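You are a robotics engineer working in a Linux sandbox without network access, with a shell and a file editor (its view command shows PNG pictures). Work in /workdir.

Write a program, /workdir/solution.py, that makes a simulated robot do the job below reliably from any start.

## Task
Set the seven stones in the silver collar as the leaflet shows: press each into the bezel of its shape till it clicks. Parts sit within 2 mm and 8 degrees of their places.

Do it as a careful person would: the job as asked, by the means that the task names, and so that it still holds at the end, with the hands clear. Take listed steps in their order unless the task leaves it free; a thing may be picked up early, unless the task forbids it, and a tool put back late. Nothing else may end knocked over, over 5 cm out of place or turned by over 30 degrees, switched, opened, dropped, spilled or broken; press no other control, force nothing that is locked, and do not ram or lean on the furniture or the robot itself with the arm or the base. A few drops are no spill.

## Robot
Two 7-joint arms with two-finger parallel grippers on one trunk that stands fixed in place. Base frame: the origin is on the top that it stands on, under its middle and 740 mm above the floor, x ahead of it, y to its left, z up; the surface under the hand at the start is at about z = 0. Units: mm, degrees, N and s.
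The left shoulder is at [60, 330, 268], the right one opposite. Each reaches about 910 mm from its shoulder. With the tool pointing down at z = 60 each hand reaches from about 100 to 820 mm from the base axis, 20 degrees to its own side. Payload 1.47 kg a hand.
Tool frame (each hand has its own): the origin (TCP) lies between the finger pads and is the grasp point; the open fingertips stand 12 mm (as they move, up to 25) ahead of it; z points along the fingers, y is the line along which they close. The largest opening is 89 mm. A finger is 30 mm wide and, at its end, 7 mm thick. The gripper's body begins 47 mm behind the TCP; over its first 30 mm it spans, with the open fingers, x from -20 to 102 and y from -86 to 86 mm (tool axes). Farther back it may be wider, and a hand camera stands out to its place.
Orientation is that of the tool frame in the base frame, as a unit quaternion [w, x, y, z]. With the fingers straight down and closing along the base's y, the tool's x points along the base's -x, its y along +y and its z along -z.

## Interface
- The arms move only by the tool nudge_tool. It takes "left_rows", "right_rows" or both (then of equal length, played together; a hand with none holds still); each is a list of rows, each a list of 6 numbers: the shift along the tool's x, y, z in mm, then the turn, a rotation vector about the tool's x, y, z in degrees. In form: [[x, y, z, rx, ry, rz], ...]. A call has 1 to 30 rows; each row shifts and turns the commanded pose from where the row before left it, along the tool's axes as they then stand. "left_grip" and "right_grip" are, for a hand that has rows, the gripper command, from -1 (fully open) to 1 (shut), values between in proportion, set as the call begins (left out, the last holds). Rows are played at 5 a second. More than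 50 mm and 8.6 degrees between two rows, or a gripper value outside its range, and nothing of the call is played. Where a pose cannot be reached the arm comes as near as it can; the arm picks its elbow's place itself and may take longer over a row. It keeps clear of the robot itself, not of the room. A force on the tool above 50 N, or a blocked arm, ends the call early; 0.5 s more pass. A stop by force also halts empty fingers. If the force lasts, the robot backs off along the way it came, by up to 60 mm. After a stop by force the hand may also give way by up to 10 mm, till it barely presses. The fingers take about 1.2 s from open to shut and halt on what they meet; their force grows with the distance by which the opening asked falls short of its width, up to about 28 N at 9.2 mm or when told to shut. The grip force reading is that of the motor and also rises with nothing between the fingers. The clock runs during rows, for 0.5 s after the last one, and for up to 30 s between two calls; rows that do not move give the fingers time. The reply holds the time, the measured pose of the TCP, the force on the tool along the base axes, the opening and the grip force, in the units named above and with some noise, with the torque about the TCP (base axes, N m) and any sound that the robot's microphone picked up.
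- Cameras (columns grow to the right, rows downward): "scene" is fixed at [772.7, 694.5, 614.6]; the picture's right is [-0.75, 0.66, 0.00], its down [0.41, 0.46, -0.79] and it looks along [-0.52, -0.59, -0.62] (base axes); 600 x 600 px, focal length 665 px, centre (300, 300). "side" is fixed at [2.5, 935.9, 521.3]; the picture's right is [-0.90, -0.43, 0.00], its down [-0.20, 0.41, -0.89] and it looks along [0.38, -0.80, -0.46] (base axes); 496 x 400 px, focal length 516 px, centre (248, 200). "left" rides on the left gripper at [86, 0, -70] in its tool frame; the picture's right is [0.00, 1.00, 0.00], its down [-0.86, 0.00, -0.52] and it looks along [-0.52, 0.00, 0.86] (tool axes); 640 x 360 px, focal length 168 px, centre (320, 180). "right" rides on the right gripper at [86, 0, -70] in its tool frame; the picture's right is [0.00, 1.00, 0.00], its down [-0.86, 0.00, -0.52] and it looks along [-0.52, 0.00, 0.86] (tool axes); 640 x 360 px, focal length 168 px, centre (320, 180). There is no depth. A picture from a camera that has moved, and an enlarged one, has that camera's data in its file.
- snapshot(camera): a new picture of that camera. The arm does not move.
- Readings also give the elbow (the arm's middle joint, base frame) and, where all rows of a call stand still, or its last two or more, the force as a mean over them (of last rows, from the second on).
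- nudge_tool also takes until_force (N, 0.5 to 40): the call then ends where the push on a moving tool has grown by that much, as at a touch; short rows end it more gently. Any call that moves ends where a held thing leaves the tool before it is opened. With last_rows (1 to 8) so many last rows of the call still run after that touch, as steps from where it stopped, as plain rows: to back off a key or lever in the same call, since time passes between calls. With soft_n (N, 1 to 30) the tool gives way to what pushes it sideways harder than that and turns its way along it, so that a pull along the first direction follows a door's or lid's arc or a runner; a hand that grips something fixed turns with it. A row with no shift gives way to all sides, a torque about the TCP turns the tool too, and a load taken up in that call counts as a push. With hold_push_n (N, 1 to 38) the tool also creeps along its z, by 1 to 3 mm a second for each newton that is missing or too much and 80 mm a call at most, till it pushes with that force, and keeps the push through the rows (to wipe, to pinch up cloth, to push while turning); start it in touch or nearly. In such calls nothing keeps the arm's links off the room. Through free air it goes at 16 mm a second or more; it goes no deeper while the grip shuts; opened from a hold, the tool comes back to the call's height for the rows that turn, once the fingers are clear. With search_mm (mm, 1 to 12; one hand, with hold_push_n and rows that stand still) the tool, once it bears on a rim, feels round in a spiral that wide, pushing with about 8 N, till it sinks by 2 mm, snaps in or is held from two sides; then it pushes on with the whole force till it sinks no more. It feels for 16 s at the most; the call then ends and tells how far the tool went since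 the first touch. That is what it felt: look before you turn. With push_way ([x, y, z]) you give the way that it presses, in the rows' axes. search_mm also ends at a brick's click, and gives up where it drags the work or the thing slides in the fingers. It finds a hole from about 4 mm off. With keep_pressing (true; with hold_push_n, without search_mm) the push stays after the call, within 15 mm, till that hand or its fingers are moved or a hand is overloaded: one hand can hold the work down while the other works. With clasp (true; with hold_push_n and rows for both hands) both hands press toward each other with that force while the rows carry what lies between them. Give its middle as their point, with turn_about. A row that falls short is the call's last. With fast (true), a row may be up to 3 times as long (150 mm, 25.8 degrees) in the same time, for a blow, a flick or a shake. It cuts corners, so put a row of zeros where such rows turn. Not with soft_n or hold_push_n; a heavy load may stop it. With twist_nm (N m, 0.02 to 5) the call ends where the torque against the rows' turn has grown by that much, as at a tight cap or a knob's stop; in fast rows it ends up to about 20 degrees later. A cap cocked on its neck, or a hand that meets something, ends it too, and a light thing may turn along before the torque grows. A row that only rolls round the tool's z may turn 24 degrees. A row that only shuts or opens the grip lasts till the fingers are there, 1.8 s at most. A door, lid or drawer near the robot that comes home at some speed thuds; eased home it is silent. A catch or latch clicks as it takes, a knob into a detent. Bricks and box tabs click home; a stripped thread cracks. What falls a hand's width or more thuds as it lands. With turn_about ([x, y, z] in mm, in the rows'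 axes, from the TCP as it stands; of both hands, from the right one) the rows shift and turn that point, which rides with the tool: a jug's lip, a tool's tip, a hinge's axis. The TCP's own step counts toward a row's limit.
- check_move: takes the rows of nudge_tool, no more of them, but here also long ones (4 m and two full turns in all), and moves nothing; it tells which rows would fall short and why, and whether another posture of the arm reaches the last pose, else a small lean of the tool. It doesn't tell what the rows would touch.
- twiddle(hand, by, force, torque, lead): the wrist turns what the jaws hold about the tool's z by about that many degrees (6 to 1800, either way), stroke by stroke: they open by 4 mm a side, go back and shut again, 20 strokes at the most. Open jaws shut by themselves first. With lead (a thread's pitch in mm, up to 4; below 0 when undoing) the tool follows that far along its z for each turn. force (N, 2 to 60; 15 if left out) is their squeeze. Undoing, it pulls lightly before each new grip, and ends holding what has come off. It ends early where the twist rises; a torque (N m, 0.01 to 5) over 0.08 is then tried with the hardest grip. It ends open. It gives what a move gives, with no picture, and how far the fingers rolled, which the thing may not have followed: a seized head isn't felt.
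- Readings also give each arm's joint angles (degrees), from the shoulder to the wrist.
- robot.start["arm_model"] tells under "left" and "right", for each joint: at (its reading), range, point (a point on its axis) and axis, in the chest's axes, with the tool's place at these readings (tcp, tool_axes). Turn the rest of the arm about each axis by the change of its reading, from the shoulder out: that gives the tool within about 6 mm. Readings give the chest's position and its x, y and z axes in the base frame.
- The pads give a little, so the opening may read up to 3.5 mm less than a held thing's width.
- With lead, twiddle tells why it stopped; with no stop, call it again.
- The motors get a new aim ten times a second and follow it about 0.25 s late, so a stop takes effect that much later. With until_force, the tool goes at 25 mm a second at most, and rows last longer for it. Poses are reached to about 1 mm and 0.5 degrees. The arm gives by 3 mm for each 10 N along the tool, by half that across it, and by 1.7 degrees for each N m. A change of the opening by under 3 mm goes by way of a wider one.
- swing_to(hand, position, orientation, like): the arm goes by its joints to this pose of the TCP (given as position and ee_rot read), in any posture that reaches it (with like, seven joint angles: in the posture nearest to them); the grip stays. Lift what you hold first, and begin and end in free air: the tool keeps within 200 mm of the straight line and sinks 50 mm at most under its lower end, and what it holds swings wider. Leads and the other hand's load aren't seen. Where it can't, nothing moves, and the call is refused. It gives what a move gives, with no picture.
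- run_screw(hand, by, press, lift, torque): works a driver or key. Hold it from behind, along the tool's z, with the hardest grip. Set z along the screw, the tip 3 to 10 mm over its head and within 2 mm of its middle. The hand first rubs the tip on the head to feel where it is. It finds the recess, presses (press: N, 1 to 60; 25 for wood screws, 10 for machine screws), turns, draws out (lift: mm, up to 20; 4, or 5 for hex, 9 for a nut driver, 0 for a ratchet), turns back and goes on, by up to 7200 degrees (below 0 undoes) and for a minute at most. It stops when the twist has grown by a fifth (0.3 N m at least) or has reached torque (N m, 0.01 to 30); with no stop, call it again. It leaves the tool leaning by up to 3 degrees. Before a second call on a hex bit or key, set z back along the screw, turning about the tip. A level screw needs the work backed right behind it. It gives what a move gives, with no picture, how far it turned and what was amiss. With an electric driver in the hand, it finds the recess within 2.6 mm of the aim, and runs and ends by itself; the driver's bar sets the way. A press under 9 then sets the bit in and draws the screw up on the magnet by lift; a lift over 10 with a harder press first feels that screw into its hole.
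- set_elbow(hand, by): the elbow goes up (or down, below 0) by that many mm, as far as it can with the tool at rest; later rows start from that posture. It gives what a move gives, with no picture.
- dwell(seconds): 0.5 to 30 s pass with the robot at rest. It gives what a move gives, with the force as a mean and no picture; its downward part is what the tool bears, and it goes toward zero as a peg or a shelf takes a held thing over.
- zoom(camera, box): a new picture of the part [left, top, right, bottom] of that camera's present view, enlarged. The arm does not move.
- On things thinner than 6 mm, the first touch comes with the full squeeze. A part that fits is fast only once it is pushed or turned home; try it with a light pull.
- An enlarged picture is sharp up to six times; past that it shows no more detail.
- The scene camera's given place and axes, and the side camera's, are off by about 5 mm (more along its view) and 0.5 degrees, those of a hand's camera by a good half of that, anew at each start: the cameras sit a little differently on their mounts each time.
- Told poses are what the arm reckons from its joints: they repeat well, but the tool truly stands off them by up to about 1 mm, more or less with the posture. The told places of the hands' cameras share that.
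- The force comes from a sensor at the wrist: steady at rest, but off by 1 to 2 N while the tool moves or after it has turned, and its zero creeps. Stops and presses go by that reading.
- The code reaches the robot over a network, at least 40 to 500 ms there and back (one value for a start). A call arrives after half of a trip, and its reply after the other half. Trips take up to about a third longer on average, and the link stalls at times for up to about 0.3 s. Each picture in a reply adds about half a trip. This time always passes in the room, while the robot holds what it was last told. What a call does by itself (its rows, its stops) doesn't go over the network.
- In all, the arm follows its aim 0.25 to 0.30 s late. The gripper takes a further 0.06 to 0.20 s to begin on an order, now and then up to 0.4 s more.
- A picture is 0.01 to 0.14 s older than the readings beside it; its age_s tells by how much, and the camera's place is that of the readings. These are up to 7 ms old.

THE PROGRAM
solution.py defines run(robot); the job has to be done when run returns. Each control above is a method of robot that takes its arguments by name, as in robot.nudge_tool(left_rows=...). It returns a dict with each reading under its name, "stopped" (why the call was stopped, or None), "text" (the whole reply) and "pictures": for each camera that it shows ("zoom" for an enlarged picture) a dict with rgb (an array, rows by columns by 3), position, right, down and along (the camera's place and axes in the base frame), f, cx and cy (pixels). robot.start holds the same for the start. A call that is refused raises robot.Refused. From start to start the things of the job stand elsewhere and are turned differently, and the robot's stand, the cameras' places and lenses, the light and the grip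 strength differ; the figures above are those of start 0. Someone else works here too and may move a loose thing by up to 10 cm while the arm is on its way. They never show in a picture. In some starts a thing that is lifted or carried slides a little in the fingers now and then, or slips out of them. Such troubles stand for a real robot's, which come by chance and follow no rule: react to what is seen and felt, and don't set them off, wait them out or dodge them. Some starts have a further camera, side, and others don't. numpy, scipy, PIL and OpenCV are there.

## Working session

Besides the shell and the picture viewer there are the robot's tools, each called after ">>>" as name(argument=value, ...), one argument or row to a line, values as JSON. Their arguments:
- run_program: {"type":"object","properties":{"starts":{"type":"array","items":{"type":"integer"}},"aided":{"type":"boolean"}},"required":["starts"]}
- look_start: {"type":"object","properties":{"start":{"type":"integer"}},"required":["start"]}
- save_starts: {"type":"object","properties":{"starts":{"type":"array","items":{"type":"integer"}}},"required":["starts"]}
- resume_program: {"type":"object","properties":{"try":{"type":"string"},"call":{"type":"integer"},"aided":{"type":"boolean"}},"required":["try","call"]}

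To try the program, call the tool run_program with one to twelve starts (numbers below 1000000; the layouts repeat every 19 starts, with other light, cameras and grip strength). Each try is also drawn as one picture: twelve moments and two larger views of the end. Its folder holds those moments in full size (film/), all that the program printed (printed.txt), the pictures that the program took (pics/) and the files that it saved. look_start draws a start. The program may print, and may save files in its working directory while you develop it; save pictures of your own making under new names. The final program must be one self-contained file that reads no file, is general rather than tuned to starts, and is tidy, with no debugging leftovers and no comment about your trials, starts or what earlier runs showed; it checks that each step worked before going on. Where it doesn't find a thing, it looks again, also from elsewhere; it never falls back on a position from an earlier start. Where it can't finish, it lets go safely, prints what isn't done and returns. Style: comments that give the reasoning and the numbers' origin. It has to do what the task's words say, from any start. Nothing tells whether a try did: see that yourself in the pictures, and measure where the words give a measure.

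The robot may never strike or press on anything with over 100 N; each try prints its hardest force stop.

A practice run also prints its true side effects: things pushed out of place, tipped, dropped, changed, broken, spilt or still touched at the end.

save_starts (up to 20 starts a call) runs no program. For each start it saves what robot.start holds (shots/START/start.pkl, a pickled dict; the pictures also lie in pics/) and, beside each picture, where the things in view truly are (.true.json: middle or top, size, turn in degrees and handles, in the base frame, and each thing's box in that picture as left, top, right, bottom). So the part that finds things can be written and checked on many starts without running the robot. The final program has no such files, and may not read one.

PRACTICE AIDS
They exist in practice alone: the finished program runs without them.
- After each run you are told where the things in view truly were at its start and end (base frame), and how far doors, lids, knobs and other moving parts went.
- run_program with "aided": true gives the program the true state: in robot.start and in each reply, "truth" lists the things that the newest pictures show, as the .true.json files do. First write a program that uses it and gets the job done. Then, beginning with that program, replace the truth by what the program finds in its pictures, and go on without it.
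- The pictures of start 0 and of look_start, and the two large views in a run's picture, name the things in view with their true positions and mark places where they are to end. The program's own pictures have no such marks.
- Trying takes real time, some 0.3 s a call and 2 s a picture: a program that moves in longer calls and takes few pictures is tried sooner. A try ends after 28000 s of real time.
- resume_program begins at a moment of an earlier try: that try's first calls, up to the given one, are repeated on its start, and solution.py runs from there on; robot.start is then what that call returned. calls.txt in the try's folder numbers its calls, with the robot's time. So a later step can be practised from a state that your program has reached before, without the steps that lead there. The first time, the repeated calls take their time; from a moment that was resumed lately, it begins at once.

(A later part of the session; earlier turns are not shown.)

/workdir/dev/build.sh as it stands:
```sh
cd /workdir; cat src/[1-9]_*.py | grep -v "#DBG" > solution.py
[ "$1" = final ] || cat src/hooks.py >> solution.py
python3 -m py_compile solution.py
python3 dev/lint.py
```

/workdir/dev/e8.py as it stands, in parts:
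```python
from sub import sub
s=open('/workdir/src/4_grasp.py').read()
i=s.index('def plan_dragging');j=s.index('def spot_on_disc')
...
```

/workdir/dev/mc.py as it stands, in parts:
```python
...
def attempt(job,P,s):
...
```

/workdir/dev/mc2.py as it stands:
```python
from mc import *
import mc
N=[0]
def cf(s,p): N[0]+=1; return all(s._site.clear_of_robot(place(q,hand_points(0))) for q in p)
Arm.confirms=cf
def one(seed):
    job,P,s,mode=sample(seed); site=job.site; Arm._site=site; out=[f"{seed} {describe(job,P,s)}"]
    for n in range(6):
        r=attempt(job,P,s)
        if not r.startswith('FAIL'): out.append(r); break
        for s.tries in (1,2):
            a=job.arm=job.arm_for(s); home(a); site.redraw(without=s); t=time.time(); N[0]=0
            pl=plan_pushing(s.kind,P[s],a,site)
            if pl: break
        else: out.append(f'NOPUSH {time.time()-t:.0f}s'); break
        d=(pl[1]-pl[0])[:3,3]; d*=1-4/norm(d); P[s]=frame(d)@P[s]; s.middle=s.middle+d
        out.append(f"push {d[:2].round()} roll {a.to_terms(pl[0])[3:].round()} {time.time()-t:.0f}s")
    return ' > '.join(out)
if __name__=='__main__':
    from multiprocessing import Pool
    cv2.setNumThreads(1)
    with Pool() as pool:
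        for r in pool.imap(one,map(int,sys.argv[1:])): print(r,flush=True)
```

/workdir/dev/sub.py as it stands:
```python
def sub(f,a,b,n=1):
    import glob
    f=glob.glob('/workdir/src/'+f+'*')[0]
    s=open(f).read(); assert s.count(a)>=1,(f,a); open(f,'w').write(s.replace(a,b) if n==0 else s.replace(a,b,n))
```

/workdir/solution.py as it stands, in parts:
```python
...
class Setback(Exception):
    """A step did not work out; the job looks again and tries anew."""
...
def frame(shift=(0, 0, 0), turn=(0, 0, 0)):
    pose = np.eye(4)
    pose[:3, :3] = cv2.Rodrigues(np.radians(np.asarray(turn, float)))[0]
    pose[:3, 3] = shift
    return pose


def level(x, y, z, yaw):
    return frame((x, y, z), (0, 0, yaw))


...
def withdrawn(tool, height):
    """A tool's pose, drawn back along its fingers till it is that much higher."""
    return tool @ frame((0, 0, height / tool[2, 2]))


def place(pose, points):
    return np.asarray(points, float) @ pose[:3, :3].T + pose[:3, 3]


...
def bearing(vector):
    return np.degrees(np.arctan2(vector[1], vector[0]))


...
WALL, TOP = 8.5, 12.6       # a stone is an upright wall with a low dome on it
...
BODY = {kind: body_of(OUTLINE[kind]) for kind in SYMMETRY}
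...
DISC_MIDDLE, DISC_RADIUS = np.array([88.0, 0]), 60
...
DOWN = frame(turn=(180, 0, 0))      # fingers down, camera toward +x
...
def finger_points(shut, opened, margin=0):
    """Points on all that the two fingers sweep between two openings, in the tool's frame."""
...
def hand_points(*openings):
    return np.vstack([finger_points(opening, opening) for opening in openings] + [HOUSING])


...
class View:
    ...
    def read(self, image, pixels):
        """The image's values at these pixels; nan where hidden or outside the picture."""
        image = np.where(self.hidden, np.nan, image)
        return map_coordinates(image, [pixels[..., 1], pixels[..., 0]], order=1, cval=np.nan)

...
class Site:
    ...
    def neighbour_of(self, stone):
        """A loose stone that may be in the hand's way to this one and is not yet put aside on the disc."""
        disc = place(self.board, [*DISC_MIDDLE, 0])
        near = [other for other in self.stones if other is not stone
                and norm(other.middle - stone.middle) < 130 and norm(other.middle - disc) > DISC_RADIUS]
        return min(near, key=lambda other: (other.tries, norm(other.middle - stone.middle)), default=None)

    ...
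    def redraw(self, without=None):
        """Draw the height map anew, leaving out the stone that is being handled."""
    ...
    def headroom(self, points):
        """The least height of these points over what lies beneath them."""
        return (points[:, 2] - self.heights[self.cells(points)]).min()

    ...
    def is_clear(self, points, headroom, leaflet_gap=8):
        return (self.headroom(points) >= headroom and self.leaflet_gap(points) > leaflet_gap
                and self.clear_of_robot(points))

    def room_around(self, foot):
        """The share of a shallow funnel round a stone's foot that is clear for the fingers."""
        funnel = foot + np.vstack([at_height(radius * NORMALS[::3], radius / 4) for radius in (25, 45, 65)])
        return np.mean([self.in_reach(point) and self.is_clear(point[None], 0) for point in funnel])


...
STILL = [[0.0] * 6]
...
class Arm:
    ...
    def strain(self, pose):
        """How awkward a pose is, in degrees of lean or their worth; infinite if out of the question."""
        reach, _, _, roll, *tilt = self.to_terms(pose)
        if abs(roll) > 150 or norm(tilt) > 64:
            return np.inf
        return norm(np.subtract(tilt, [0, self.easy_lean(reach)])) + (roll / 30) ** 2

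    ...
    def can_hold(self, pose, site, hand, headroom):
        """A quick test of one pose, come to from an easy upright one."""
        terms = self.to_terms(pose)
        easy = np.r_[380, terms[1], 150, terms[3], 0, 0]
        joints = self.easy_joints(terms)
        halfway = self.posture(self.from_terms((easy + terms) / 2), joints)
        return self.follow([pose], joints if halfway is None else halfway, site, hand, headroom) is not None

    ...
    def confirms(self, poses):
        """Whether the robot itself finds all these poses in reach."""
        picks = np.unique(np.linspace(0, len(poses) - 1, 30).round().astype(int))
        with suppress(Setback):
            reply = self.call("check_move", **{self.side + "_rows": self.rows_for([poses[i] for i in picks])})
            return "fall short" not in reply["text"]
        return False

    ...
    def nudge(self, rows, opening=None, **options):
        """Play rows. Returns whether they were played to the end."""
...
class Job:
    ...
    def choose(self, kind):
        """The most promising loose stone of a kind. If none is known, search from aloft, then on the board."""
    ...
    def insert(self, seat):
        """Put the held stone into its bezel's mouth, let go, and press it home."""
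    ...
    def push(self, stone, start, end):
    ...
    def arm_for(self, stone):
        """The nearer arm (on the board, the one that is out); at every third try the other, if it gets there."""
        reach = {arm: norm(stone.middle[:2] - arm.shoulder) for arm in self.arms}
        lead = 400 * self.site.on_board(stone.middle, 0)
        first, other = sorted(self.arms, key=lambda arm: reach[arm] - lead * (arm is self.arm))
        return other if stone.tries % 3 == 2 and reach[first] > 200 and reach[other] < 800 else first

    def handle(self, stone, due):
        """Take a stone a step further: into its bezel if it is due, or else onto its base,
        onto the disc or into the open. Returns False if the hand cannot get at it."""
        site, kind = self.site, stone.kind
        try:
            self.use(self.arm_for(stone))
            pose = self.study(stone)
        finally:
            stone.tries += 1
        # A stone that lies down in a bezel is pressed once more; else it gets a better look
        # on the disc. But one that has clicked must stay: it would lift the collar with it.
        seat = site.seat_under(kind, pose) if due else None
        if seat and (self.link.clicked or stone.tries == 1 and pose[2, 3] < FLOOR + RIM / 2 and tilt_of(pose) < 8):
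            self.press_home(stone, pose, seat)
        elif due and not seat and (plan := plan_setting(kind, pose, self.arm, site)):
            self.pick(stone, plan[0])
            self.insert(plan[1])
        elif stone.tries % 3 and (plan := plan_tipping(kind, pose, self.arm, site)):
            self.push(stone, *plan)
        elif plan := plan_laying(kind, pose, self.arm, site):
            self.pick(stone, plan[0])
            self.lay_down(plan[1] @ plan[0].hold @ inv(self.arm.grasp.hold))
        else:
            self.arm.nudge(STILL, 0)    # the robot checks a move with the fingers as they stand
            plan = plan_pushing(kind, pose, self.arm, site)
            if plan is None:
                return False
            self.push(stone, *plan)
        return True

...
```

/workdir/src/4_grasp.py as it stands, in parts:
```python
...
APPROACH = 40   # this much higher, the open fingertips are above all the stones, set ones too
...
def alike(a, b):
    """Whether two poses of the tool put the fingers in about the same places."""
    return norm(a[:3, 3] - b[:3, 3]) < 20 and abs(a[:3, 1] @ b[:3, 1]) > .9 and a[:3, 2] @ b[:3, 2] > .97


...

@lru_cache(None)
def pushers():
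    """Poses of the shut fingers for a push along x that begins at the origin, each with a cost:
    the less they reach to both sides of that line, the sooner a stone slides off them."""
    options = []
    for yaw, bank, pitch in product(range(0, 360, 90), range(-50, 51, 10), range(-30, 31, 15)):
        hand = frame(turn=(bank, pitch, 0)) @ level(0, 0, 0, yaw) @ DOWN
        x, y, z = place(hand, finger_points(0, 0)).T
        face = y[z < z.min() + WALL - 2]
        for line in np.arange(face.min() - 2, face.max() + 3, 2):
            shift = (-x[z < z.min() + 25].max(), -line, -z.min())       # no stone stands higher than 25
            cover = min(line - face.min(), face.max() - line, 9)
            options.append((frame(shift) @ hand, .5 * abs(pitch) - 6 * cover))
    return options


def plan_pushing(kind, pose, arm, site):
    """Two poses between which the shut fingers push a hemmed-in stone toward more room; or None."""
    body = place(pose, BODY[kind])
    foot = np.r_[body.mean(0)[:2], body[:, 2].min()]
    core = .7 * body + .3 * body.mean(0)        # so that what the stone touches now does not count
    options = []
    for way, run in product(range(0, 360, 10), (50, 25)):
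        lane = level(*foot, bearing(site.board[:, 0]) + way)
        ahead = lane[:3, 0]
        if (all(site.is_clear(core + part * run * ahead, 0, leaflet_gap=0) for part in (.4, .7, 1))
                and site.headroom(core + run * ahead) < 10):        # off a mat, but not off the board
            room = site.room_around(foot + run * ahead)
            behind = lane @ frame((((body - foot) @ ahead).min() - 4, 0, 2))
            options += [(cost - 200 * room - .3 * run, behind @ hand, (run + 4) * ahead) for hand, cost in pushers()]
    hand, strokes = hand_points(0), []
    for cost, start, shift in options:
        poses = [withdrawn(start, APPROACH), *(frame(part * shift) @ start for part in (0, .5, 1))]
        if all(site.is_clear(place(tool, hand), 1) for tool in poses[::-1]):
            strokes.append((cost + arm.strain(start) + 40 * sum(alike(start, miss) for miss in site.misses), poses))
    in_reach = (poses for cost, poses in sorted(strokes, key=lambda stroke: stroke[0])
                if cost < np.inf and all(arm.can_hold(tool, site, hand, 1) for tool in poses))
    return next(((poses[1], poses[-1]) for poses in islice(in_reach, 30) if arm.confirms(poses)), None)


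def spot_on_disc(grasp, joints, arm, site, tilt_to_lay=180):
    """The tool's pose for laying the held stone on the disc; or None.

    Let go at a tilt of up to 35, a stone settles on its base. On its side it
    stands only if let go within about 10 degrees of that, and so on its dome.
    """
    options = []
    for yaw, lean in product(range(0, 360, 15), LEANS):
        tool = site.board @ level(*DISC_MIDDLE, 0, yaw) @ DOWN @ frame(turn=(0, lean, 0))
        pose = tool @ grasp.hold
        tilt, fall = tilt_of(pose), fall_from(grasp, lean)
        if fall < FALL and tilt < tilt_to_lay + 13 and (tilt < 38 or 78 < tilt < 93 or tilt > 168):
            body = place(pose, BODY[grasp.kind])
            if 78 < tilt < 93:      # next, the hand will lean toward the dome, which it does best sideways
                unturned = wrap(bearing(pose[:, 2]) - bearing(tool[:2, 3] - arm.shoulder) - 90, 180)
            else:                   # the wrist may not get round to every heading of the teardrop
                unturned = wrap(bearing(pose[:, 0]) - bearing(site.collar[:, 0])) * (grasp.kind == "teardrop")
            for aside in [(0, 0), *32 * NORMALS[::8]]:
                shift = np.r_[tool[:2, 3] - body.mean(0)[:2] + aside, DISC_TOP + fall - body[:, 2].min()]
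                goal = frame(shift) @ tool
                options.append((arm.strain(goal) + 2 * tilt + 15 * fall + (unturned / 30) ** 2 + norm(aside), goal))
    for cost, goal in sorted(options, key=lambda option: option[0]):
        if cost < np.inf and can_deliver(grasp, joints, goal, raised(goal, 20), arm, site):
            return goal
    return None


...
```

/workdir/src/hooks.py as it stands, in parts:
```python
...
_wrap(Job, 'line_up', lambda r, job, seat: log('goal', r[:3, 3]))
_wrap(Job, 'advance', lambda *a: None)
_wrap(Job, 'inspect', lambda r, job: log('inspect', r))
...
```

```bash
cd /workdir/dev; for r in "80 84" "96 100" "112 116" "130 134" "179 183" "200 204" "339 343"; do W=230 ./lg 43 2016 $r | grep -v SETBACK; echo; done; ./sp 43 2016 | sed -n '51,66p'
```

```text
[80 348s] . l 10 {left: 1.0} [119.4, 210.7, 63.5] F [0.3, 1.1, -0.4] w 0.0 q [56, 2, 7, 154, 0, 75, -89] 
[81 352s] . l 17 {until_force: 5} [99.7, 247.3, 28.3] F [-0.1, -0.1, 0.2] w 0.0 q [56, 4, 7, 162, 0, 65, -89] 
[82 353s] . l 4 {until_force: 5} [96.9, 252.0, 23.4] F [-0.1, -0.2, 0.2] w 0.0 q [56, 4, 7, 163, 0, 63, -90] 
[83 356s] . l 10 {until_force: 5} [122.1, 265.4, 22.9] F [-0.3, -0.2, -0.1] w 0.0 q [52, 4, 4, 163, -5, 63, -91] 
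[84 358s] . l 6 [153.8, 206.0, 80.4] F [-0.4, 0.2, -0.1] w 0.0 q [53, 2, 5, 150, -4, 79, -92] 

[97 381s] . l 6 {left: 1.0} [195.4, 264.2, 82.8] F [-0.1, 0.3, -0.3] w 0.0 q [27, -18, -7, 162, 2, 69, -25] 
[98 383s] . l 6 {left: 1.0} [191.5, 249.7, 67.2] F [-0.2, 0.6, -0.5] w 0.0 q [32, -4, -10, 156, 6, 71, -64] 
[99 386s] . l 15 {until_force: 5} [161.6, 257.0, 34.5] F [0.1, 0.1, 0.3] w 0.0 q [32, -2, -9, 162, 8, 62, -65] {stopp: the force on the tool changed by as much as was }
[100 388s] . l 5 [203.5, 247.6, 80.5] F [0.2, -0.1, 0.2] w 0.0 q [31, -5, -10, 153, 6, 74, -64] 

[112 410s] . l 4 {left: 1.0} [158.7, 219.7, 68.6] F [0.1, -0.3, 0.3] w 0.0 q [47, -6, 6, 157, -3, 71, -48] 
[113 414s] . l 15 {until_force: 5} [141.9, 248.1, 34.7] F [0.1, -0.2, 0.0] w 0.0 q [46, -3, 6, 163, -4, 62, -47] 
[114 415s] . l 4 {until_force: 5} [138.5, 250.8, 28.5] F [-0.1, -0.1, 0.0] w 0.0 q [46, -2, 6, 164, -4, 61, -47] 
[115 418s] . l 10 {until_force: 5} [142.8, 271.5, 29.4] F [0.1, 0.0, 0.1] w 0.0 q [44, -5, 4, 167, -7, 60, -49] {stopp: the force on the tool changed by as much as was }
[116 419s] . l 5 [168.2, 232.7, 80.5] F [0.0, 0.0, -0.1] w 0.0 q [45, -9, 5, 157, -4, 74, -50] 

[130 442s] . swing l 0 [167.1, 237.0, 68.9] F [0.1, 0.3, 0.0] w 0.0 q [40, -15, 10, 163, -3, 67, 49] 
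[131 445s] . l 14 {until_force: 5} [152.8, 258.3, 34.4] F [0.1, 0.1, -0.1] w 0.0 q [39, -12, 10, 169, -5, 58, 50] 
[132 446s] . l 3 {until_force: 5} [151.9, 261.4, 28.4] F [-0.1, 0.0, 0.0] w 0.0 q [38, -10, 10, 169, -5, 56, 50] 
[133 449s] . l 10 {until_force: 5} [151.9, 283.8, 29.1] F [0.1, -0.1, -0.1] w 0.0 q [36, -14, 8, 172, -8, 56, 48] {stopp: the force on the tool changed by as much as was }
[134 450s] . l 5 [171.9, 251.7, 80.0] F [0.0, 0.1, -0.3] w 0.0 q [37, -19, 9, 164, -5, 70, 46] 

[179 534s] . l 8 {left: 1.0} [209.2, 357.4, 65.6] F [0.0, 0.0, 0.3] w 0.0 q [2, 6, -14, 149, 3, 77, 73] 
[180 538s] . l 18 {until_force: 5} [164.4, 345.0, 30.1] F [0.2, 0.1, 0.0] w 0.0 q [2, 8, -14, 158, 4, 67, 72] 
[181 540s] . l 4 {until_force: 5} [159.5, 343.9, 24.7] F [0.1, -0.1, 0.2] w 0.0 q [2, 8, -14, 158, 4, 66, 72] 
[182 542s] . l 10 {until_force: 5} [158.8, 322.9, 25.9] F [0.1, 0.0, -0.2] w 0.0 q [4, 8, -11, 159, 8, 66, 73] {stopp: the force on the tool changed by as much as was }
[183 544s] . l 6 [225.7, 341.5, 79.3] F [0.1, 0.3, -0.3] w 0.0 q [3, 6, -13, 146, 5, 81, 74] 

[200 572s] . l 8 {left: 1.0} [208.2, 318.2, 66.6] F [-0.1, 0.2, -0.1] w 0.0 q [2, -5, 6, 156, -2, 71, 68] 
[201 576s] . l 15 {until_force: 5} [175.4, 324.2, 32.7] F [0.0, -0.2, -0.1] w 0.0 q [2, -2, 6, 163, -3, 62, 68] 
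[202 577s] . l 3 {until_force: 5} [171.2, 325.5, 27.4] F [0.1, 0.1, 0.1] w 0.0 q [1, -2, 6, 164, -3, 61, 68] 
[203 580s] . l 17 {until_force: 5} [159.5, 305.8, 27.3] F [0.2, 0.0, -0.1] w 0.0 q [4, -3, 8, 166, 1, 60, 70] {stopp: the force on the tool changed by as much as was }
[204 581s] . l 5 [207.1, 296.2, 79.8] F [-0.1, -0.2, 0.0] w 0.0 q [4, -6, 8, 155, 1, 74, 70] 

[339 764s] . l 8 {left: 1.0} [213.1, 322.6, 64.3] F [0.1, -0.4, 0.0] w 0.0 q [6, 6, -2, 148, -1, 77, 73] 
[340 768s] . l 18 {until_force: 5} [169.7, 326.5, 30.0] F [0.0, 0.1, 0.3] w 0.0 q [6, 8, -2, 157, -1, 67, 73] 
[341 769s] . l 4 {until_force: 5} [162.0, 327.2, 25.4] F [0.0, 0.1, -0.1] w 0.0 q [6, 8, -2, 158, -1, 66, 73] 
[342 772s] . l 10 {until_force: 5} [153.8, 306.2, 25.5] F [0.1, 0.2, -0.1] w 0.0 q [8, 8, 0, 159, 3, 66, 74] {stopp: the force on the tool changed by as much as was }
[343 773s] . l 6 [224.6, 300.8, 79.8] F [0.0, 0.3, 0.0] w 0.0 q [7, 6, 0, 145, 2, 81, 74] 

[390] PLAN lay left w 20 open 30 tt 30, [134, -44, 31, 33, -16, 24], [321, -35, 58, 3, -1, 29] 
[412] oval [126 298 6 ] yaw 92 tilt 3 | dyaw 0 T 0 
[412] PLAN lay left None 
[418] PLAN push left None 
[418] !! left hand cannot get at the oval stone
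[485] oval [126 298 6] yaw 93 tilt 3 | dyaw 1 T 0 
[485] PLAN lay left None 
[491] PLAN push left None 
[491] !! left hand cannot get at the oval stone
[499] oval [126 298 6 ] yaw -86 tilt 3 | dyaw 1 T 0 
[499] PLAN lay left None 
[508] PLAN push left None 
[508] !! left hand cannot get at the oval stone
[515] oval [126 298 6] yaw 92 tilt 3 | dyaw 0 T 0 
[515] PLAN lay left None 
[524] PLAN push left None 
```

```bash
cd /workdir/dev; python3 - <<'E'
from sub import sub
s=open('/workdir/src/4_grasp.py').read()
a=s.index('@lru_cache(None)\ndef pushers'); b=s.index('def spot_on_disc(')
s=s[:a]+'''def pushers():
    """Poses of the shut fingers for a push along x that begins at the origin, each with
    how far they reach to both sides of that line: a glancing push only jams the stone."""
    for yaw, bank in product(range(0, 360, 90), range(-50, 51, 10)):
        hand = frame(turn=(bank, 0, 0)) @ level(0, 0, 0, yaw) @ DOWN
        x, y, z = place(hand, finger_points(0, 0)).T
        face = y[z < z.min() + WALL - 2]
        front = x[z < z.min() + 25].max()       # no stone stands higher
        for line in np.arange(face.min() + 4, face.max() - 3, 1.5):
            yield frame((-front, -line, -z.min())) @ hand, min(line - face.min(), face.max() - line)


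def plan_pushing(kind, pose, arm, site, distance):
    """Two poses between which the shut fingers push a hemmed-in stone toward more room; or None."""
    body = place(pose, BODY[kind])
    foot = np.r_[body.mean(0)[:2], body[:, 2].min()]
    core = .7 * body + .3 * body.mean(0)        # so that what the stone touches now does not count
    hand, strokes = hand_points(0), []
    for way in range(0, 360, 5):
        lane = level(*foot, bearing(site.board[:, 0]) + way)
        shift = distance * lane[:3, 0]
        if (not all(site.is_clear(core + part * shift, 0, leaflet_gap=0) for part in (.4, .7, 1))
                or site.headroom(core + shift) > 10):       # it may go off a mat, but not off the board
            continue
        room, back = site.room_around(foot + shift), place(inv(lane), body)[:, 0].min()
        for pusher, cover in pushers():
            poses = [lane @ frame((back + ahead, 0, 2)) @ pusher for ahead in (-4, distance / 2, distance)]
            poses.insert(0, withdrawn(poses[0], APPROACH))
            if all(site.is_clear(place(tool, hand), 1) for tool in poses):
                misses = sum(alike(poses[1], miss) for miss in site.misses)
                strokes.append((arm.strain(poses[1]) + 40 * misses - 200 * room - 6 * min(cover, 9), poses))
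    in_reach = (poses for cost, poses in sorted(strokes, key=lambda stroke: stroke[0])
                if cost < np.inf and all(arm.can_hold(tool, site, hand, 1) for tool in poses))
    return next(((poses[1], poses[-1]) for poses in islice(in_reach, 30) if arm.confirms(poses)), None)


'''+s[b:]
open('/workdir/src/4_grasp.py','w').write(s)
sub('5','plan = plan_pushing(kind, pose, self.arm, site)','plan = plan_pushing(kind, pose, self.arm, site, 50 if stone.tries % 4 else 25)')
E
sed -i 's/lambda r, k, p, arm, s: log(.PLAN push/lambda r, k, p, arm, s, d: log('"'"'PLAN push/' ../src/hooks.py
sed -i 's/for s.tries in (1,2):/for s.tries,run in ((1,50),(2,50),(1,25),(2,25)):/; s/plan_pushing(s.kind,P\[s\],a,site)/plan_pushing(s.kind,P[s],a,site,run)/' mc2.py
python3 - <<'E'
s=open('mc2.py').read()
s=s.replace("        for s.tries,run","        nb=site.neighbour_of(s); s.tries=1; a=job.arm=job.arm_for(s); site.redraw(without=s)\n        if nb and not plan_pushing(s.kind,P[s],a,site,50):\n            r=attempt(job,P,nb); out.append('nb '+r)\n            if not r.startswith('FAIL'): site.stones.remove(nb); continue\n        for s.tries,run")
open('mc2.py','w').write(s)
E
export OMP_NUM_THREADS=1 OPENBLAS_NUM_THREADS=1; time timeout 560 python3 mc2.py $(grep FAIL mc0.txt | cut -d' ' -f1) | sed 's/  */ /g; s/\.\([] ]\)/\1/g; s/ post [0-9]*//'
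cd ..; bash dev/build.sh; echo "_FILLED=[0,2]" >> solution.py
```

```text
56 oval [290 113 15] tilt 90 board 12 leaf 244 col 316 nb 93 > push [-50 0] roll [-51 -0 0] 3s > tip
97 round [133 273 9] tilt 0 board 69 leaf 350 col 93 nb 999 > push [-13 -48] roll [-85 -3 40] 3s > lay
121 round [234 -0 9] tilt 90 board 15 leaf 262 col 373 nb 999 > push [-9 49] roll [-51 -0 0] 3s > tip
151 oval [143 295 9] tilt 0 board 221 leaf 439 col 90 nb 84 > push [38 32] roll [83 6 50] 3s > lay
188 oval [ 664 -127 9] tilt 0 board 13 leaf 17 col 637 nb 178 > NOPUSH 1s
207 oval [525 118 10] tilt 90 board 18 leaf 271 col 511 nb 59 > push [49 9] roll [-54 -0 0] 2s > tip
211 round [126 295 9] tilt 0 board 85 leaf 357 col 75 nb 999 > NOPUSH 2s
303 round [105 263 9] tilt 0 board 217 leaf 461 col 81 nb 999 > push [48 13] roll [-89 -1 50] 3s > lay
365 round [126 294 9] tilt 0 board 229 leaf 423 col 75 nb 999 > NOPUSH 3s
477 square [123 285 9] tilt 0 board 83 leaf 360 col 78 nb 56 > nb lay > push [20 14] roll [-86 -4 50] 3s > push [ 0 -50] roll [-90 -0 50] 3s > lay
482 square [155 321 9] tilt 0 board 239 leaf 404 col 96 nb 276 > lay
542 square [238 182 10] tilt 90 board 11 leaf 285 col 232 nb 219 > push [-13 -48] roll [20 -3 9] 2s > tip
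569 round [ 37 260 9] tilt 0 board 266 leaf 524 col 74 nb 999 > push [ 43 -25] roll [-81 -7 49] 3s > lay
650 oval [205 -92 10] tilt 90 board 45 leaf 329 col 278 nb 26 > push [-32 -38] roll [-8 -0 0] 4s > lay
721 oval [128 272 9] tilt 0 board 210 leaf 443 col 90 nb 59 > lay
722 round [288 194 33] tilt 90 board 0 leaf 214 col 265 nb 999 > push [25 -4] roll [24 9 4] 2s > NOPUSH 0s
737 round [313 34 33] tilt 0 board 0 leaf 215 col 390 nb 999 > NOPUSH 1s
780 oval [372 214 9] tilt 0 board 113 leaf 16 col 333 nb 68 > push [-4 50] roll [-60 5 -9] 2s > lay
1008 square [131 289 9] tilt 0 board 189 leaf 249 col 82 nb 124 > push [38 32] roll [-88 -2 50] 3s > lay
1111 square [357 114 10] tilt 90 board 13 leaf 121 col 367 nb 91 > push [50 4] roll [-46 -0 0] 2s > lay
1151 oval [398 -26 10] tilt 90 board 15 leaf 103 col 455 nb 238 > push [49 -9] roll [36 -0 -0] 3s > tip
1219 square [ 240 -126 10] tilt 90 board 9 leaf 259 col 272 nb 281 > push [ 0 -50] roll [-53 -0 0] 2s > lay
1231 round [238 77 9] tilt 90 board 11 leaf 291 col 310 nb 999 > push [ 0 50] roll [58 -0 -0] 3s > tip
1277 round [151 337 9] tilt 0 board 256 leaf 416 col 91 nb 321 > push [ 9 49] roll [-87 -3 50] 3s > lay
1330 oval [400 22 10] tilt 90 board 17 leaf 114 col 459 nb 179 > push [49 -9] roll [-55 -0 0] 2s > tip
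1377 square [ 356 -176 10] tilt 90 board 15 leaf 117 col 334 nb 368 > push [50 -4] roll [56 -0 -0] 3s > tip
real	2m2.041s
user	3m56.250s
sys	0m0.584s
```

>>> resume_program(
  try="038_start2016",
  call=186,
  aided=true,
)

```text
start 2016: the program ran to its end; ended at 1759 s after 1131 calls; force stops 0; side effects: none; picture: runs/044_start2016/film.png
truly, at the start (base frame, mm): teardrop stone middle [201.0, -63.0, 11.0], turned -12.0 degrees; oval stone middle [104.0, 192.0, 6.0], turned -17.0 degrees; oval stone middle [285.0, -149.0, 10.0], turned 52.0 degrees; square stone middle [153.0, 237.0, 6.0], turned -55.0 degrees; square stone middle [265.0, -96.0, 10.0], turned 33.0 degrees; round stone middle [157.0, 329.0, 6.0], turned 81.0 degrees; round stone middle [189.0, 169.0, 6.0], turned 112.0 degrees; leaflet middle [580.0, 189.0, 133.0], turned -90.0 degrees; silver collar middle [313.0, 120.0, 25.0], turned -90.0 degrees; beige stone mat middle [290.0, 355.0, 3.0], turned -90.0 degrees; beige stone mat middle [193.0, -120.0, 3.0], turned -58.0 degrees
truly, at the end (base frame, mm): teardrop stone middle [246.0, 123.0, 31.0], turned -93.0 degrees; oval stone middle [261.0, 163.0, 31.0], turned 90.0 degrees; oval stone middle [259.0, 81.0, 31.0], turned 89.0 degrees; square stone middle [290.0, 188.0, 31.0], turned -2.0 degrees; square stone middle [286.0, 55.0, 31.0], turned -2.0 degrees; round stone middle [317.0, 44.0, 31.0], turned 35.0 degrees; round stone middle [191.0, 210.0, 6.0], turned 121.0 degrees; beige stone mat middle [290.0, 355.0, 3.0], turned -90.0 degrees
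Trying again: the left hand cannot get at the oval stone.
Trying again: the left hand cannot get at the oval stone.
Trying again: the left hand cannot get at the oval stone.
Trying again: the left hand cannot get at the oval stone.
Trying again: the left hand cannot get at the oval stone.
Trying again: the left hand cannot get at the oval stone.
Trying again: the left hand cannot get at the oval stone.
Trying again: the round stone does not give way.
Trying again: the round stone does not give way.
Trying again: the round stone is not where it was expected.
Trying again: the round stone does not give way.
Trying again: the round stone does not give way.
Trying again: the round stone does not give way.
Trying again: the round stone does not give way.
Trying again: the round stone does not give way.
Trying again: the round stone is not where it was expected.
Trying again: the round stone does not give way.
Trying again: the round stone does not give way.
Trying again: the round stone is not where it was expected.
Trying again: the left hand cannot get at the round stone.
Trying again: the round stone does not give way.
Trying again: the left hand cannot get at the round stone.
Trying again: the round stone does not give way.
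Trying again: the round stone does not give way.
Trying again: the round stone does not give way.
Trying again: the round stone does not give way.
Trying again: the round stone does not give way.
Trying again: the round stone does not give way.
Trying again: the round stone does not give way.
Trying again: the round stone does not give way.
Trying again: the round stone does not give way.
Trying again: the round stone does not give way.
Trying again: the left hand cannot get at the round stone.
Not done: the next round stone could not be set. Not set: round.
```

```bash
cd /workdir/dev; ./sp 44 2016 | head -24
```

```text
[75] oval [116 281 6 ] yaw 68 tilt 0 | dyaw -4 T 0 
[75] PLAN lay left None 
[76] PLAN push left None 
[84] round [157 329 6 ] yaw 0 tilt 0 | dyaw 0 T 0 
[85] PLAN lay left w 18 open 28 tt 35, [102, 0, 29, -1, 0, 34], [353, -37, 57, 5, -3, 34] 
[109] oval [116 281 6] yaw -109 tilt 3 | dyaw -2 T 0 
[109] PLAN lay left None 
[110] PLAN push left None 
[119] square [153 237 6 ] yaw 79 tilt 0 | dyaw 0 T 0 
[120] PLAN lay left w 20 open 30 tt 35, [134, -46, 29, -54, 28, 20], [323, -35, 57, 3, -2, 34] 
[141] oval [116 280 6 ] yaw 70 tilt 0 | dyaw -3 T 0 
[141] PLAN lay left None 
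[142] PLAN push left None 
[142] !! left hand cannot get at the oval stone
[150] oval [116 280 7] yaw -105 tilt 4 | err [ 0 0 1] dyaw 1 T 0 
[150] PLAN lay left None 
[152] PLAN push left [ 86, -64, 23, -82, -6, 49], [24, 15] 
[168] oval [135 295 6 ] yaw 97 tilt 0 | dyaw 0 T 0 
[168] PLAN lay left None 
[173] PLAN push left None 
[173] !! left hand cannot get at the oval stone
[180] oval [135 295 6 ] yaw 96 tilt 0 | dyaw -1 T 0 
[180] PLAN lay left None 
[183] PLAN push left None 
```

```bash
cd /workdir/dev; ./sp 44 2016 | grep -v "None\|cannot get" | sed -n '11,200p' | cut -c1-105 | head -64; grep "check:" ../runs/044_start2016/log.txt | head -8 | cut -c1-170
```

```text
[180] oval [135 295 6 ] yaw 96 tilt 0 | dyaw -1 T 0 
[191] oval [135 295 6 ] yaw 95 tilt 0 | dyaw -2 T 0 
[257] oval [135 295 6 ] yaw 94 tilt 0 | dyaw -3 T 0 
[272] oval [134 295 6 ] yaw 98 tilt 0 | dyaw 0 T 0 
[280] oval [135 295 6 ] yaw 96 tilt 0 | dyaw -1 T 0 
[299] oval [135 296 6 ] yaw 94 tilt 0 | dyaw -3 T 0 
[301] PLAN push left [94, -2, 23, 81, 7, 49 ], [ -5, -28] 
[318] oval [131 272 6 ] yaw 114 tilt 0 | dyaw 0 T 0 
[320] PLAN push left [ 87, -58, 23, 71, 15, 47], [52, 12] 
[335] oval [180 282 6 ] yaw 100 tilt 0 | dyaw -1 T 0 
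[336] PLAN lay left w 20 open 30 tt 30, [131, -22, 31, -42, 20, 22], [382, -38, 58, 6, -3, 29] 
[359] oval [355 93 33 ] yaw 135 tilt 0 | dyaw -1 T 0 
[360] PLAN set left w 19 open 29 tt 0, 1, roll, -6 
[382] SET oval 1
[391] square [320 144 33 ] yaw 57 tilt 0 | dyaw 0 T 0 
[392] PLAN set left w 20 open 30 tt 0, 3, roll, 3 
[416] SET square 3
[430] square [265 -95 10] yaw 80 tilt 19 | dyaw 1 T 19 
[431] PLAN set right w 20 open 30 tt 20, 4, roll, 31 
[453] SET square 4
[469] round [190 168 6] yaw 4 tilt 3 | err [ 1 0 0] dyaw 0 T 0 
[471] PLAN push left [185, -46, 28, 44, -14, 14], [ -1, -53] 
[477] !! round stone does not give way
[486] round [338 119 33 ] yaw 3 tilt 0 | dyaw 0 T 0 
[487] PLAN set left w 18 open 28 tt 0, 6, roll, 5 
[509] SET round 6
[519] round [189 168 6] yaw -4 tilt 2 | dyaw 0 T 0 
[521] PLAN push left [226, -56, 28, 54, -16, 11], [ 1, 53] 
[527] !! round stone does not give way
[538] !! round stone is not where it was expected
[556] round [190 199 6 ] yaw 1 tilt 0 | dyaw 0 T 0 
[558] PLAN push left [202, -51, 28, 49, -15, 13], [ 1, 53] 
[562] !! round stone does not give way
[571] round [190 199 6] yaw -1 tilt 3 | dyaw 0 T 0 
[573] PLAN push left [164, -38, 28, 37, -12, 15], [ -1, -53] 
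[579] !! round stone does not give way
[588] round [190 199 6] yaw -11 tilt 4 | dyaw 0 T 0 
[590] PLAN push left [202, -51, 28, 49, -15, 13 ], [ 1, 53] 
[599] !! round stone does not give way
[608] round [191 199 6 ] yaw -3 tilt 0 | err [ 1 0 0 ] dyaw 0 T 0 
[610] PLAN push left [164, -39, 28, 37, -12, 15], [ 0, -28] 
[616] !! round stone does not give way
[626] round [190 199 6 ] yaw -1 tilt 0 | dyaw 0 T 0 
[628] PLAN push left [202, -51, 28, 49, -15, 13], [ 1, 53] 
[637] !! round stone does not give way
[735] !! round stone is not where it was expected
[746] round [191 210 6 ] yaw -17 tilt 0 | dyaw 0 T 0 
[748] PLAN push left [ 162, -34, 29, -146, -16, 25 ], [ -1, -53] 
[753] !! round stone does not give way
[763] round [191 210 6 ] yaw 13 tilt 0 | dyaw 0 T 0 
[765] PLAN push left [ 162, -34, 29, -146, -16, 25], [ -1, -53] 
[771] !! round stone does not give way
[780] !! round stone is not where it was expected
[793] round [191 210 6 ] yaw 10 tilt 0 | dyaw 0 T 0 
[801] round [191 210 6 ] yaw 2 tilt 0 | dyaw 0 T 0 
[803] PLAN push left [195, -48, 28, 46, -14, 13], [ 0, 28] 
[810] !! round stone does not give way
[821] round [191 210 6 ] yaw -13 tilt 0 | dyaw 0 T 0 
[830] round [191 209 6 ] yaw 5 tilt 0 | dyaw 0 T 0 
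[832] PLAN push left [ 162, -35, 29, -146, -16, 25], [ -1, -53] 
[837] !! round stone does not give way
[905] round [191 210 6 ] yaw 2 tilt 0 | dyaw 0 T 0 
[907] PLAN push left [ 162, -34, 29, -146, -16, 25], [ -1, -53] 
[912] !! round stone does not give way
[170 464s]   check: left hand would fall short: row 3, 4 (row 3: the arm would meet the robot's body; short by 23.0 mm and 0.0 degrees; another posture of the arm reaches
[171 464s]   check: left hand would fall short: row 3, 4 (row 3: the arm would meet the robot's body; short by 18.0 mm and 0.0 degrees; another posture of the arm reaches
[172 464s]   check: left hand would fall short: row 3, 4 (row 3: the arm would meet the robot's body; short by 18.0 mm and 0.0 degrees; another posture of the arm reaches
[173 464s]   check: left hand would fall short: row 3, 4 (row 3: the arm would meet the robot's body; short by 24.0 mm and 0.0 degrees; another posture of the arm reaches
[182 476s]   check: left hand would fall short: row 3, 4 (row 3: the arm would meet the robot's body; short by 16.0 mm and 0.0 degrees; another posture of the arm reaches
[183 476s]   check: left hand would fall short: row 3, 4 (row 3: the arm would meet the robot's body; short by 17.0 mm and 0.0 degrees; another posture of the arm reaches
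[259 571s]   check: left hand would fall short: row 3, 4 (row 3: the arm would meet the robot's body; short by 22.0 mm and 0.0 degrees; another posture of the arm reaches
[260 571s]   check: left hand would fall short: row 3, 4 (row 3: the arm would meet the robot's body; short by 18.0 mm and 0.0 degrees; another posture of the arm reaches
```

```bash
cd /workdir/dev; python3 - <<'E'
from sub import sub
sub('5','''        else:
            self.arm.nudge(STILL, 0)    # the robot checks a move with the fingers as they stand
            plan = plan_pushing(kind, pose, self.arm, site, 50 if stone.tries % 4 else 25)
            if plan is None:
                return False
            self.push(stone, *plan)
        return True

    def advance(self, kind):
        stone = self.choose(kind)
        if not self.handle(stone, due=True):
            neighbour = self.site.neighbour_of(stone)
            if neighbour is None or not self.handle(neighbour, due=neighbour.kind == kind):
                raise Setback(f"the {self.arm.side} hand cannot get at the {kind} stone")
''','''        elif due and stone.tries > 3:       # by now both arms have had their turn
            self.make_room(stone, pose)
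        else:
            raise Setback(f"the {self.arm.side} hand finds no grip on the {kind} stone")

    def make_room(self, stone, pose):
        """Push a hemmed-in stone into the open; failing that, put a neighbour aside or push less far."""
        self.arm.nudge(STILL, 0)    # the robot checks a move with the fingers as they stand
        if plan := plan_pushing(stone.kind, pose, self.arm, self.site, 50):
            self.push(stone, *plan)
        elif neighbour := self.site.neighbour_of(stone):
            self.advance(neighbour, due=False)
        elif plan := plan_pushing(stone.kind, pose, self.arm, self.site, 25):
            self.push(stone, *plan)
        else:
            raise Setback(f"the {self.arm.side} hand cannot get at the {stone.kind} stone")
''')
sub('5','''    def handle(self, stone, due):
        """Take a stone a step further: into its bezel if it is due, or else onto its base,
        onto the disc or into the open. Returns False if the hand cannot get at it."""
''','''    def advance(self, stone, due):
        """Take a stone a step further: into its bezel if it is due, or else onto its base or the disc."""
''')
sub('5','self.advance(kind)','self.advance(self.choose(kind), due=True)')
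sub('5','max(rounds) > 25','max(rounds) > 45')
sub('5','% 8 == 0:      # something','% 12 == 0:     # something')
sub('5','reach[first] > 200','reach[first] > 130')
sub('5','''        site.collar = site.board = site.collar @ level(x[0], x[1], 0, x[2])
''','''        site.collar = site.collar @ level(x[0], x[1], 0, x[2])
        if not site.filled or norm((site.collar - site.board)[:2, 3]) > 8:      # else only the collar has crept
            site.board = site.collar
''')
sub('3','''        """A loose stone that may be in the hand's way to this one and is not yet put aside on the disc."""
        disc = place(self.board, [*DISC_MIDDLE, 0])
        near = [other for other in self.stones if other is not stone
                and norm(other.middle - stone.middle) < 130 and norm(other.middle - disc) > DISC_RADIUS]
        return min(near, key=lambda other: (other.tries, norm(other.middle - stone.middle)), default=None)
''','''        """The nearest loose stone under the hand's span that may yet be put aside on the disc."""
        disc = place(self.board, [*DISC_MIDDLE, 0])
        near = [other for other in self.stones if other is not stone and other.tries < 3
                and norm(other.middle - stone.middle) < 130 and norm(other.middle - disc) > DISC_RADIUS]
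        return min(near, key=lambda other: norm(other.middle - stone.middle), default=None)
''')
sub('4','''            if all(site.is_clear(place(tool, hand), 1) for tool in poses):
''','''            if all(site.headroom(place(tool, finger_points(0, 0, 3))) > -2 and site.is_clear(place(tool, hand), 1)
                   for tool in poses):
''')
sub('1','''in the middle of the board. Units: mm, degrees, N. A pose is a 4 x 4 matrix.
''','''in the middle of the board; one that is hemmed in is pushed into the open.
Units: mm, degrees, N. A pose is a 4 x 4 matrix.
''')
E
sed -i "s/_wrap(Job, 'advance', lambda \*a: None)/_wrap(Job, 'advance', lambda *a, **k: None)/" ../src/hooks.py
cd ..; bash dev/build.sh; echo "_FILLED=[0,1]" >> solution.py; python3 - <<'E'
t0=0;out=[]
for l in open(f'/workdir/runs/038_start2021/calls.txt'):
    n,t,_,c=l.split()[:4]; t=float(t); out.append(f"{n}{c[0]}"+(f":{t-t0:.0f}" if t-t0>3.2 else '')); t0=t
print(' '.join(out[290:350]))
E
```

```text
291n 292n 293z 294z 295c 296n 297n 298z 299c 300n 301n 302n 303s 304c 305n 306n 307n 308s 309n 310z 311z 312c 313n 314n 315z 316c 317n 318n 319z 320z 321c 322n 323n 324z 325c 326n 327n 328n 329s 330c 331n 332n 333n 334n 335z 336z 337c 338n 339n 340z 341c 342n 343n 344n 345s 346z 347c 348n 349c 350n
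```

>>> resume_program(
  try="038_start2021",
  call=330,
  aided=true,
)

```text
start 2021: the program ran to its end; ended at 1175 s after 374 calls; force stops 0; side effects: none; picture: runs/045_start2021/film.png
truly, at the start (base frame, mm): teardrop stone middle [491.0, -360.0, 6.0], turned 42.0 degrees; oval stone middle [385.0, 205.0, 6.0], turned -149.0 degrees; oval stone middle [171.0, -229.0, 6.0], turned 18.0 degrees; square stone middle [157.0, 236.0, 10.0], turned 169.0 degrees; square stone middle [159.0, -45.0, 6.0], turned 161.0 degrees; round stone middle [218.0, 30.0, 6.0], turned -72.0 degrees; round stone middle [428.0, 278.0, 6.0], turned 30.0 degrees; silver collar middle [363.0, -30.0, 25.0], turned -90.0 degrees; beige stone mat middle [340.0, -265.0, 3.0], turned -90.0 degrees; beige stone mat middle [236.0, 188.0, 3.0], turned -86.0 degrees; leaflet middle [597.0, -107.0, 133.0], turned -88.0 degrees
truly, at the end (base frame, mm): teardrop stone middle [297.0, -29.0, 31.0], turned -90.0 degrees; oval stone middle [311.0, 11.0, 31.0], turned -90.0 degrees; oval stone middle [310.0, -70.0, 31.0], turned -91.0 degrees; square stone middle [339.0, 37.0, 31.0], turned 180.0 degrees; square stone middle [338.0, -97.0, 31.0], turned 179.0 degrees; round stone middle [371.0, 46.0, 31.0], turned -73.0 degrees; round stone middle [369.0, -106.0, 31.0], turned -1.0 degrees
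Trying again: the right hand finds no grip on the oval stone.
Trying again: the right hand finds no grip on the oval stone.
Trying again: the left hand finds no grip on the oval stone.
Trying again: the oval stone does not give way.
Trying again: the oval stone is not where it was expected.
Trying again: the oval stone is not where it was expected.
All seven stones are set.
```

```bash
cd /workdir/dev; ./sp 45 2021 | head -24
```

```text
[68] oval [144 -27 10] yaw -7 tilt 91 | dyaw 88 T 90 
[68] PLAN lay right None 
[68] !! right hand finds no grip on the oval stone
[76] oval [144 -27 10] yaw -6 tilt 91 | dyaw 89 T 90 
[76] PLAN lay right None 
[76] !! right hand finds no grip on the oval stone
[93] oval [144 -28 10] yaw 174 tilt 93 | dyaw -89 T 90 
[93] PLAN lay left None 
[93] !! left hand finds no grip on the oval stone
[108] oval [144 -27 10 ] yaw -6 tilt 90 | dyaw 89 T 90 
[108] PLAN lay right None 
[110] PLAN push right [ 346, 73, 26, -112, 0, 0 ], [-34, -41] 
[117] !! oval stone does not give way
[128] !! oval stone is not where it was expected
[138] oval [126 -55 6] yaw -22 tilt 178 | dyaw 0 T 180 
[139] PLAN lay right w 20 open 30 tt 56, [284, 73, 28, 99, 55, 9], [466, 44, 56, 46, -25, 24 ] 
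[158] !! oval stone is not where it was expected
[166] oval [375 -25 37] yaw 2 tilt 87 | dyaw -88 T 90 
[181] oval [374 -9 33 ] yaw 7 tilt 0 | dyaw -1 T 0 
[182] PLAN set right w 19 open 29 tt 0, 2, roll, -39 
[204] SET oval 2
[212] square [159 -47 6 ] yaw 28 tilt 0 | dyaw 0 T 0 
[213] PLAN set right w 20 open 30 tt 0, 4, roll, -42 
[236] SET square 4
```

```bash
cd /workdir; W=200 dev/lg 45 2021 114 118; cat dev/flip.py; bash dev/build.sh; cat >> solution.py <<'E'
_FILLED=[0,2]
_cal = Job.calibrate
def _c2(job, arm):
    r = _cal(job, arm); job.site.board = level(251.5, 120, 24, 0); job.site.redraw(); return r
Job.calibrate = _c2
E
```

```text
[114 750s] . r 7 {right: 1.0} [155.6, 2.4, 66.3] F [0.6, -0.1, -0.3] w 0.0 q [45, -6, 30, 154, 6, 32, 109] 
[115 754s] . r 11 {until_force: 5} [157.1, 2.9, 31.7] F [-0.4, -0.1, 0.4] w 0.0 q [44, 2, 30, 154, -2, 24, 114] 
[116 755s] . r 3 {until_force: 5} [156.8, 1.8, 26.3] F [0.2, 0.0, -0.2] w 0.0 q [44, 3, 30, 154, -4, 23, 116] 
[117 759s] . r 17 {until_force: 5} [128.9, -31.1, 27.1] F [-0.5, 0.0, 0.2] w 0.0 q [46, -4, 32, 162, 6, 22, 112] {stopp: the force on the tool changed by as much as was }
[117 759s] SETBACK in advance the oval stone does not give way
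[118 761s] . r 4 [129.1, -30.9, 79.1] F [0.0, -0.2, -0.1] w 0.0 q [50, -17, 30, 161, 15, 35, 105] 

_adv = Job.advance; _done = set()
def _flipadv(self, kind):
    site = self.site; n = len(site.filled)
    if n in _done: return _adv(self, kind)
    _done.add(n)
    stone = self.choose(kind); self.use(self.arm_for(stone)); pose = self.study(stone)
    fake = pose @ frame((0, 0, 11)) @ DOWN
    plan = plan_laying(kind, fake, self.arm, site)
    if not plan: return
    g, goal = plan; g.hold = inv(g.tool) @ pose
    self.pick(stone, g)
    goal = goal @ frame((0, 0, 24), (0, np.sign(goal[2, 0]) * (106 - tilt_of(goal @ g.hold)), 0)) @ frame((0, 0, -24))
    goal = raised(goal, 0 - site.headroom(place(goal, g.points())))
    self.arm.must_go(raised(plan[1], 60), site)
    self.arm.travel(self.arm.line(raised(goal, 20)))
    self.arm.feel_to(goal); log('FLIPPED', tilt_of(goal @ g.hold), place(goal @ g.hold, BODY[kind])[:, 2].min())
    site.stones.append(Stone(kind, np.r_[place(goal @ g.hold, MIDDLE)[:2], 33]))
    self.arm.let_go(); self.arm.travel(self.arm.line(raised(goal, 30))); self.arm.travel(self.arm.line(raised(plan[1], 60)))
Job.advance = _flipadv
```

>>> resume_program(
  try="038_start2016",
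  call=186,
  aided=true,
)

```text
start 2016: the program ran to its end; ended at 886 s after 495 calls; force stops 0; side effects: none; picture: runs/046_start2016/film.png
truly, at the start (base frame, mm): teardrop stone middle [201.0, -63.0, 11.0], turned -12.0 degrees; oval stone middle [104.0, 192.0, 6.0], turned -17.0 degrees; oval stone middle [285.0, -149.0, 10.0], turned 52.0 degrees; square stone middle [153.0, 237.0, 6.0], turned -55.0 degrees; square stone middle [265.0, -96.0, 10.0], turned 33.0 degrees; round stone middle [157.0, 329.0, 6.0], turned 81.0 degrees; round stone middle [189.0, 169.0, 6.0], turned 112.0 degrees; leaflet middle [580.0, 189.0, 133.0], turned -90.0 degrees; silver collar middle [313.0, 120.0, 25.0], turned -90.0 degrees; beige stone mat middle [290.0, 355.0, 3.0], turned -90.0 degrees; beige stone mat middle [193.0, -120.0, 3.0], turned -58.0 degrees
truly, at the end (base frame, mm): teardrop stone middle [246.0, 122.0, 31.0], turned -93.0 degrees; oval stone middle [261.0, 163.0, 31.0], turned 89.0 degrees; oval stone middle [259.0, 81.0, 31.0], turned 89.0 degrees; square stone middle [289.0, 188.0, 31.0], turned -1.0 degrees; square stone middle [286.0, 54.0, 31.0], turned -1.0 degrees; round stone middle [317.0, 44.0, 31.0], turned 33.0 degrees; round stone middle [321.0, 196.0, 31.0], turned -124.0 degrees; beige stone mat middle [290.0, 355.0, 3.0], turned -90.0 degrees
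Trying again: the left hand finds no grip on the oval stone.
Trying again: the left hand finds no grip on the oval stone.
Trying again: the left hand finds no grip on the oval stone.
Trying again: the left hand finds no grip on the round stone.
Trying again: the left hand finds no grip on the round stone.
Trying again: the round stone is not where it was expected.
All seven stones are set.
```

```bash
cd /workdir/dev; ./sp 46 2016 | grep -v "None\|no grip" | cut -c1-100 | head -50
```

```text
[110] oval [116 280 7] yaw 74 tilt 4 | err [ 0 0 1] dyaw 1 T 0 
[118] oval [116 280 7] yaw 73 tilt 4 | err [ 0 0 1] dyaw 0 T 0 
[125] oval [116 280 6] yaw -108 tilt 3 | dyaw -1 T 0 
[133] oval [116 280 6] yaw 74 tilt 3 | dyaw 1 T 0 
[142] round [157 329 6 ] yaw 2 tilt 0 | dyaw 0 T 0 
[143] PLAN lay left w 18 open 28 tt 35, [101, 0, 29, 0, 0, 35 ], [354, -36, 57, 6, -4, 34] 
[165] oval [116 280 6] yaw 71 tilt 3 | dyaw -1 T 0 
[175] square [153 237 6 ] yaw 79 tilt 0 | dyaw 0 T 0 
[176] PLAN lay left w 20 open 30 tt 35, [134, -46, 29, -54, 28, 20], [324, -34, 57, 4, -3, 34] 
[199] oval [116 280 6] yaw 72 tilt 3 | dyaw 0 T 0 
[202] PLAN push left [ 90, -63, 23, -76, -11, 48], [22, 18] 
[219] oval [133 297 6] yaw -87 tilt 3 | err [ 1 0 0] dyaw 0 T 0 
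[221] PLAN push left [95, -2, 23, 77, 10, 48], [ -7, -28] 
[236] oval [127 274 6 ] yaw 107 tilt 0 | dyaw 0 T 0 
[238] PLAN push left [ 98, -19, 25, 84, 4, 39 ], [-22, -48] 
[255] oval [110 229 6 ] yaw 146 tilt 0 | dyaw 0 T 0 
[256] PLAN lay left w 19 open 29 tt 30, [115, -62, 31, 29, -14, 26], [383, -38, 58, -21, 10, 27] 
[279] oval [356 92 33 ] yaw 120 tilt 0 | dyaw -1 T 0 
[280] PLAN set left w 19 open 29 tt 0, 1, roll, -21 
[302] SET oval 1
[311] square [321 145 33 ] yaw 59 tilt 0 | dyaw 0 T 0 
[312] PLAN set left w 20 open 30 tt 0, 3, roll, 5 
[336] SET square 3
[350] square [265 -95 10 ] yaw 80 tilt 20 | dyaw 1 T 19 
[351] PLAN set right w 20 open 30 tt 20, 4, roll, 31 
[373] SET square 4
[392] round [189 168 6] yaw -15 tilt 2 | dyaw 0 T 0 
[400] round [339 119 33 ] yaw -4 tilt 0 | dyaw 0 T 0 
[401] PLAN set left w 18 open 28 tt 0, 6, roll, 7 
[423] SET round 6
[433] round [189 169 6] yaw 0 tilt 1 | dyaw 0 T 0 
[440] !! round stone is not where it was expected
[457] round [189 168 6 ] yaw -1 tilt 0 | dyaw 0 T 0 
[458] PLAN set right w 18 open 28 tt 0, 5, roll, -77 
[483] SET round 5
```

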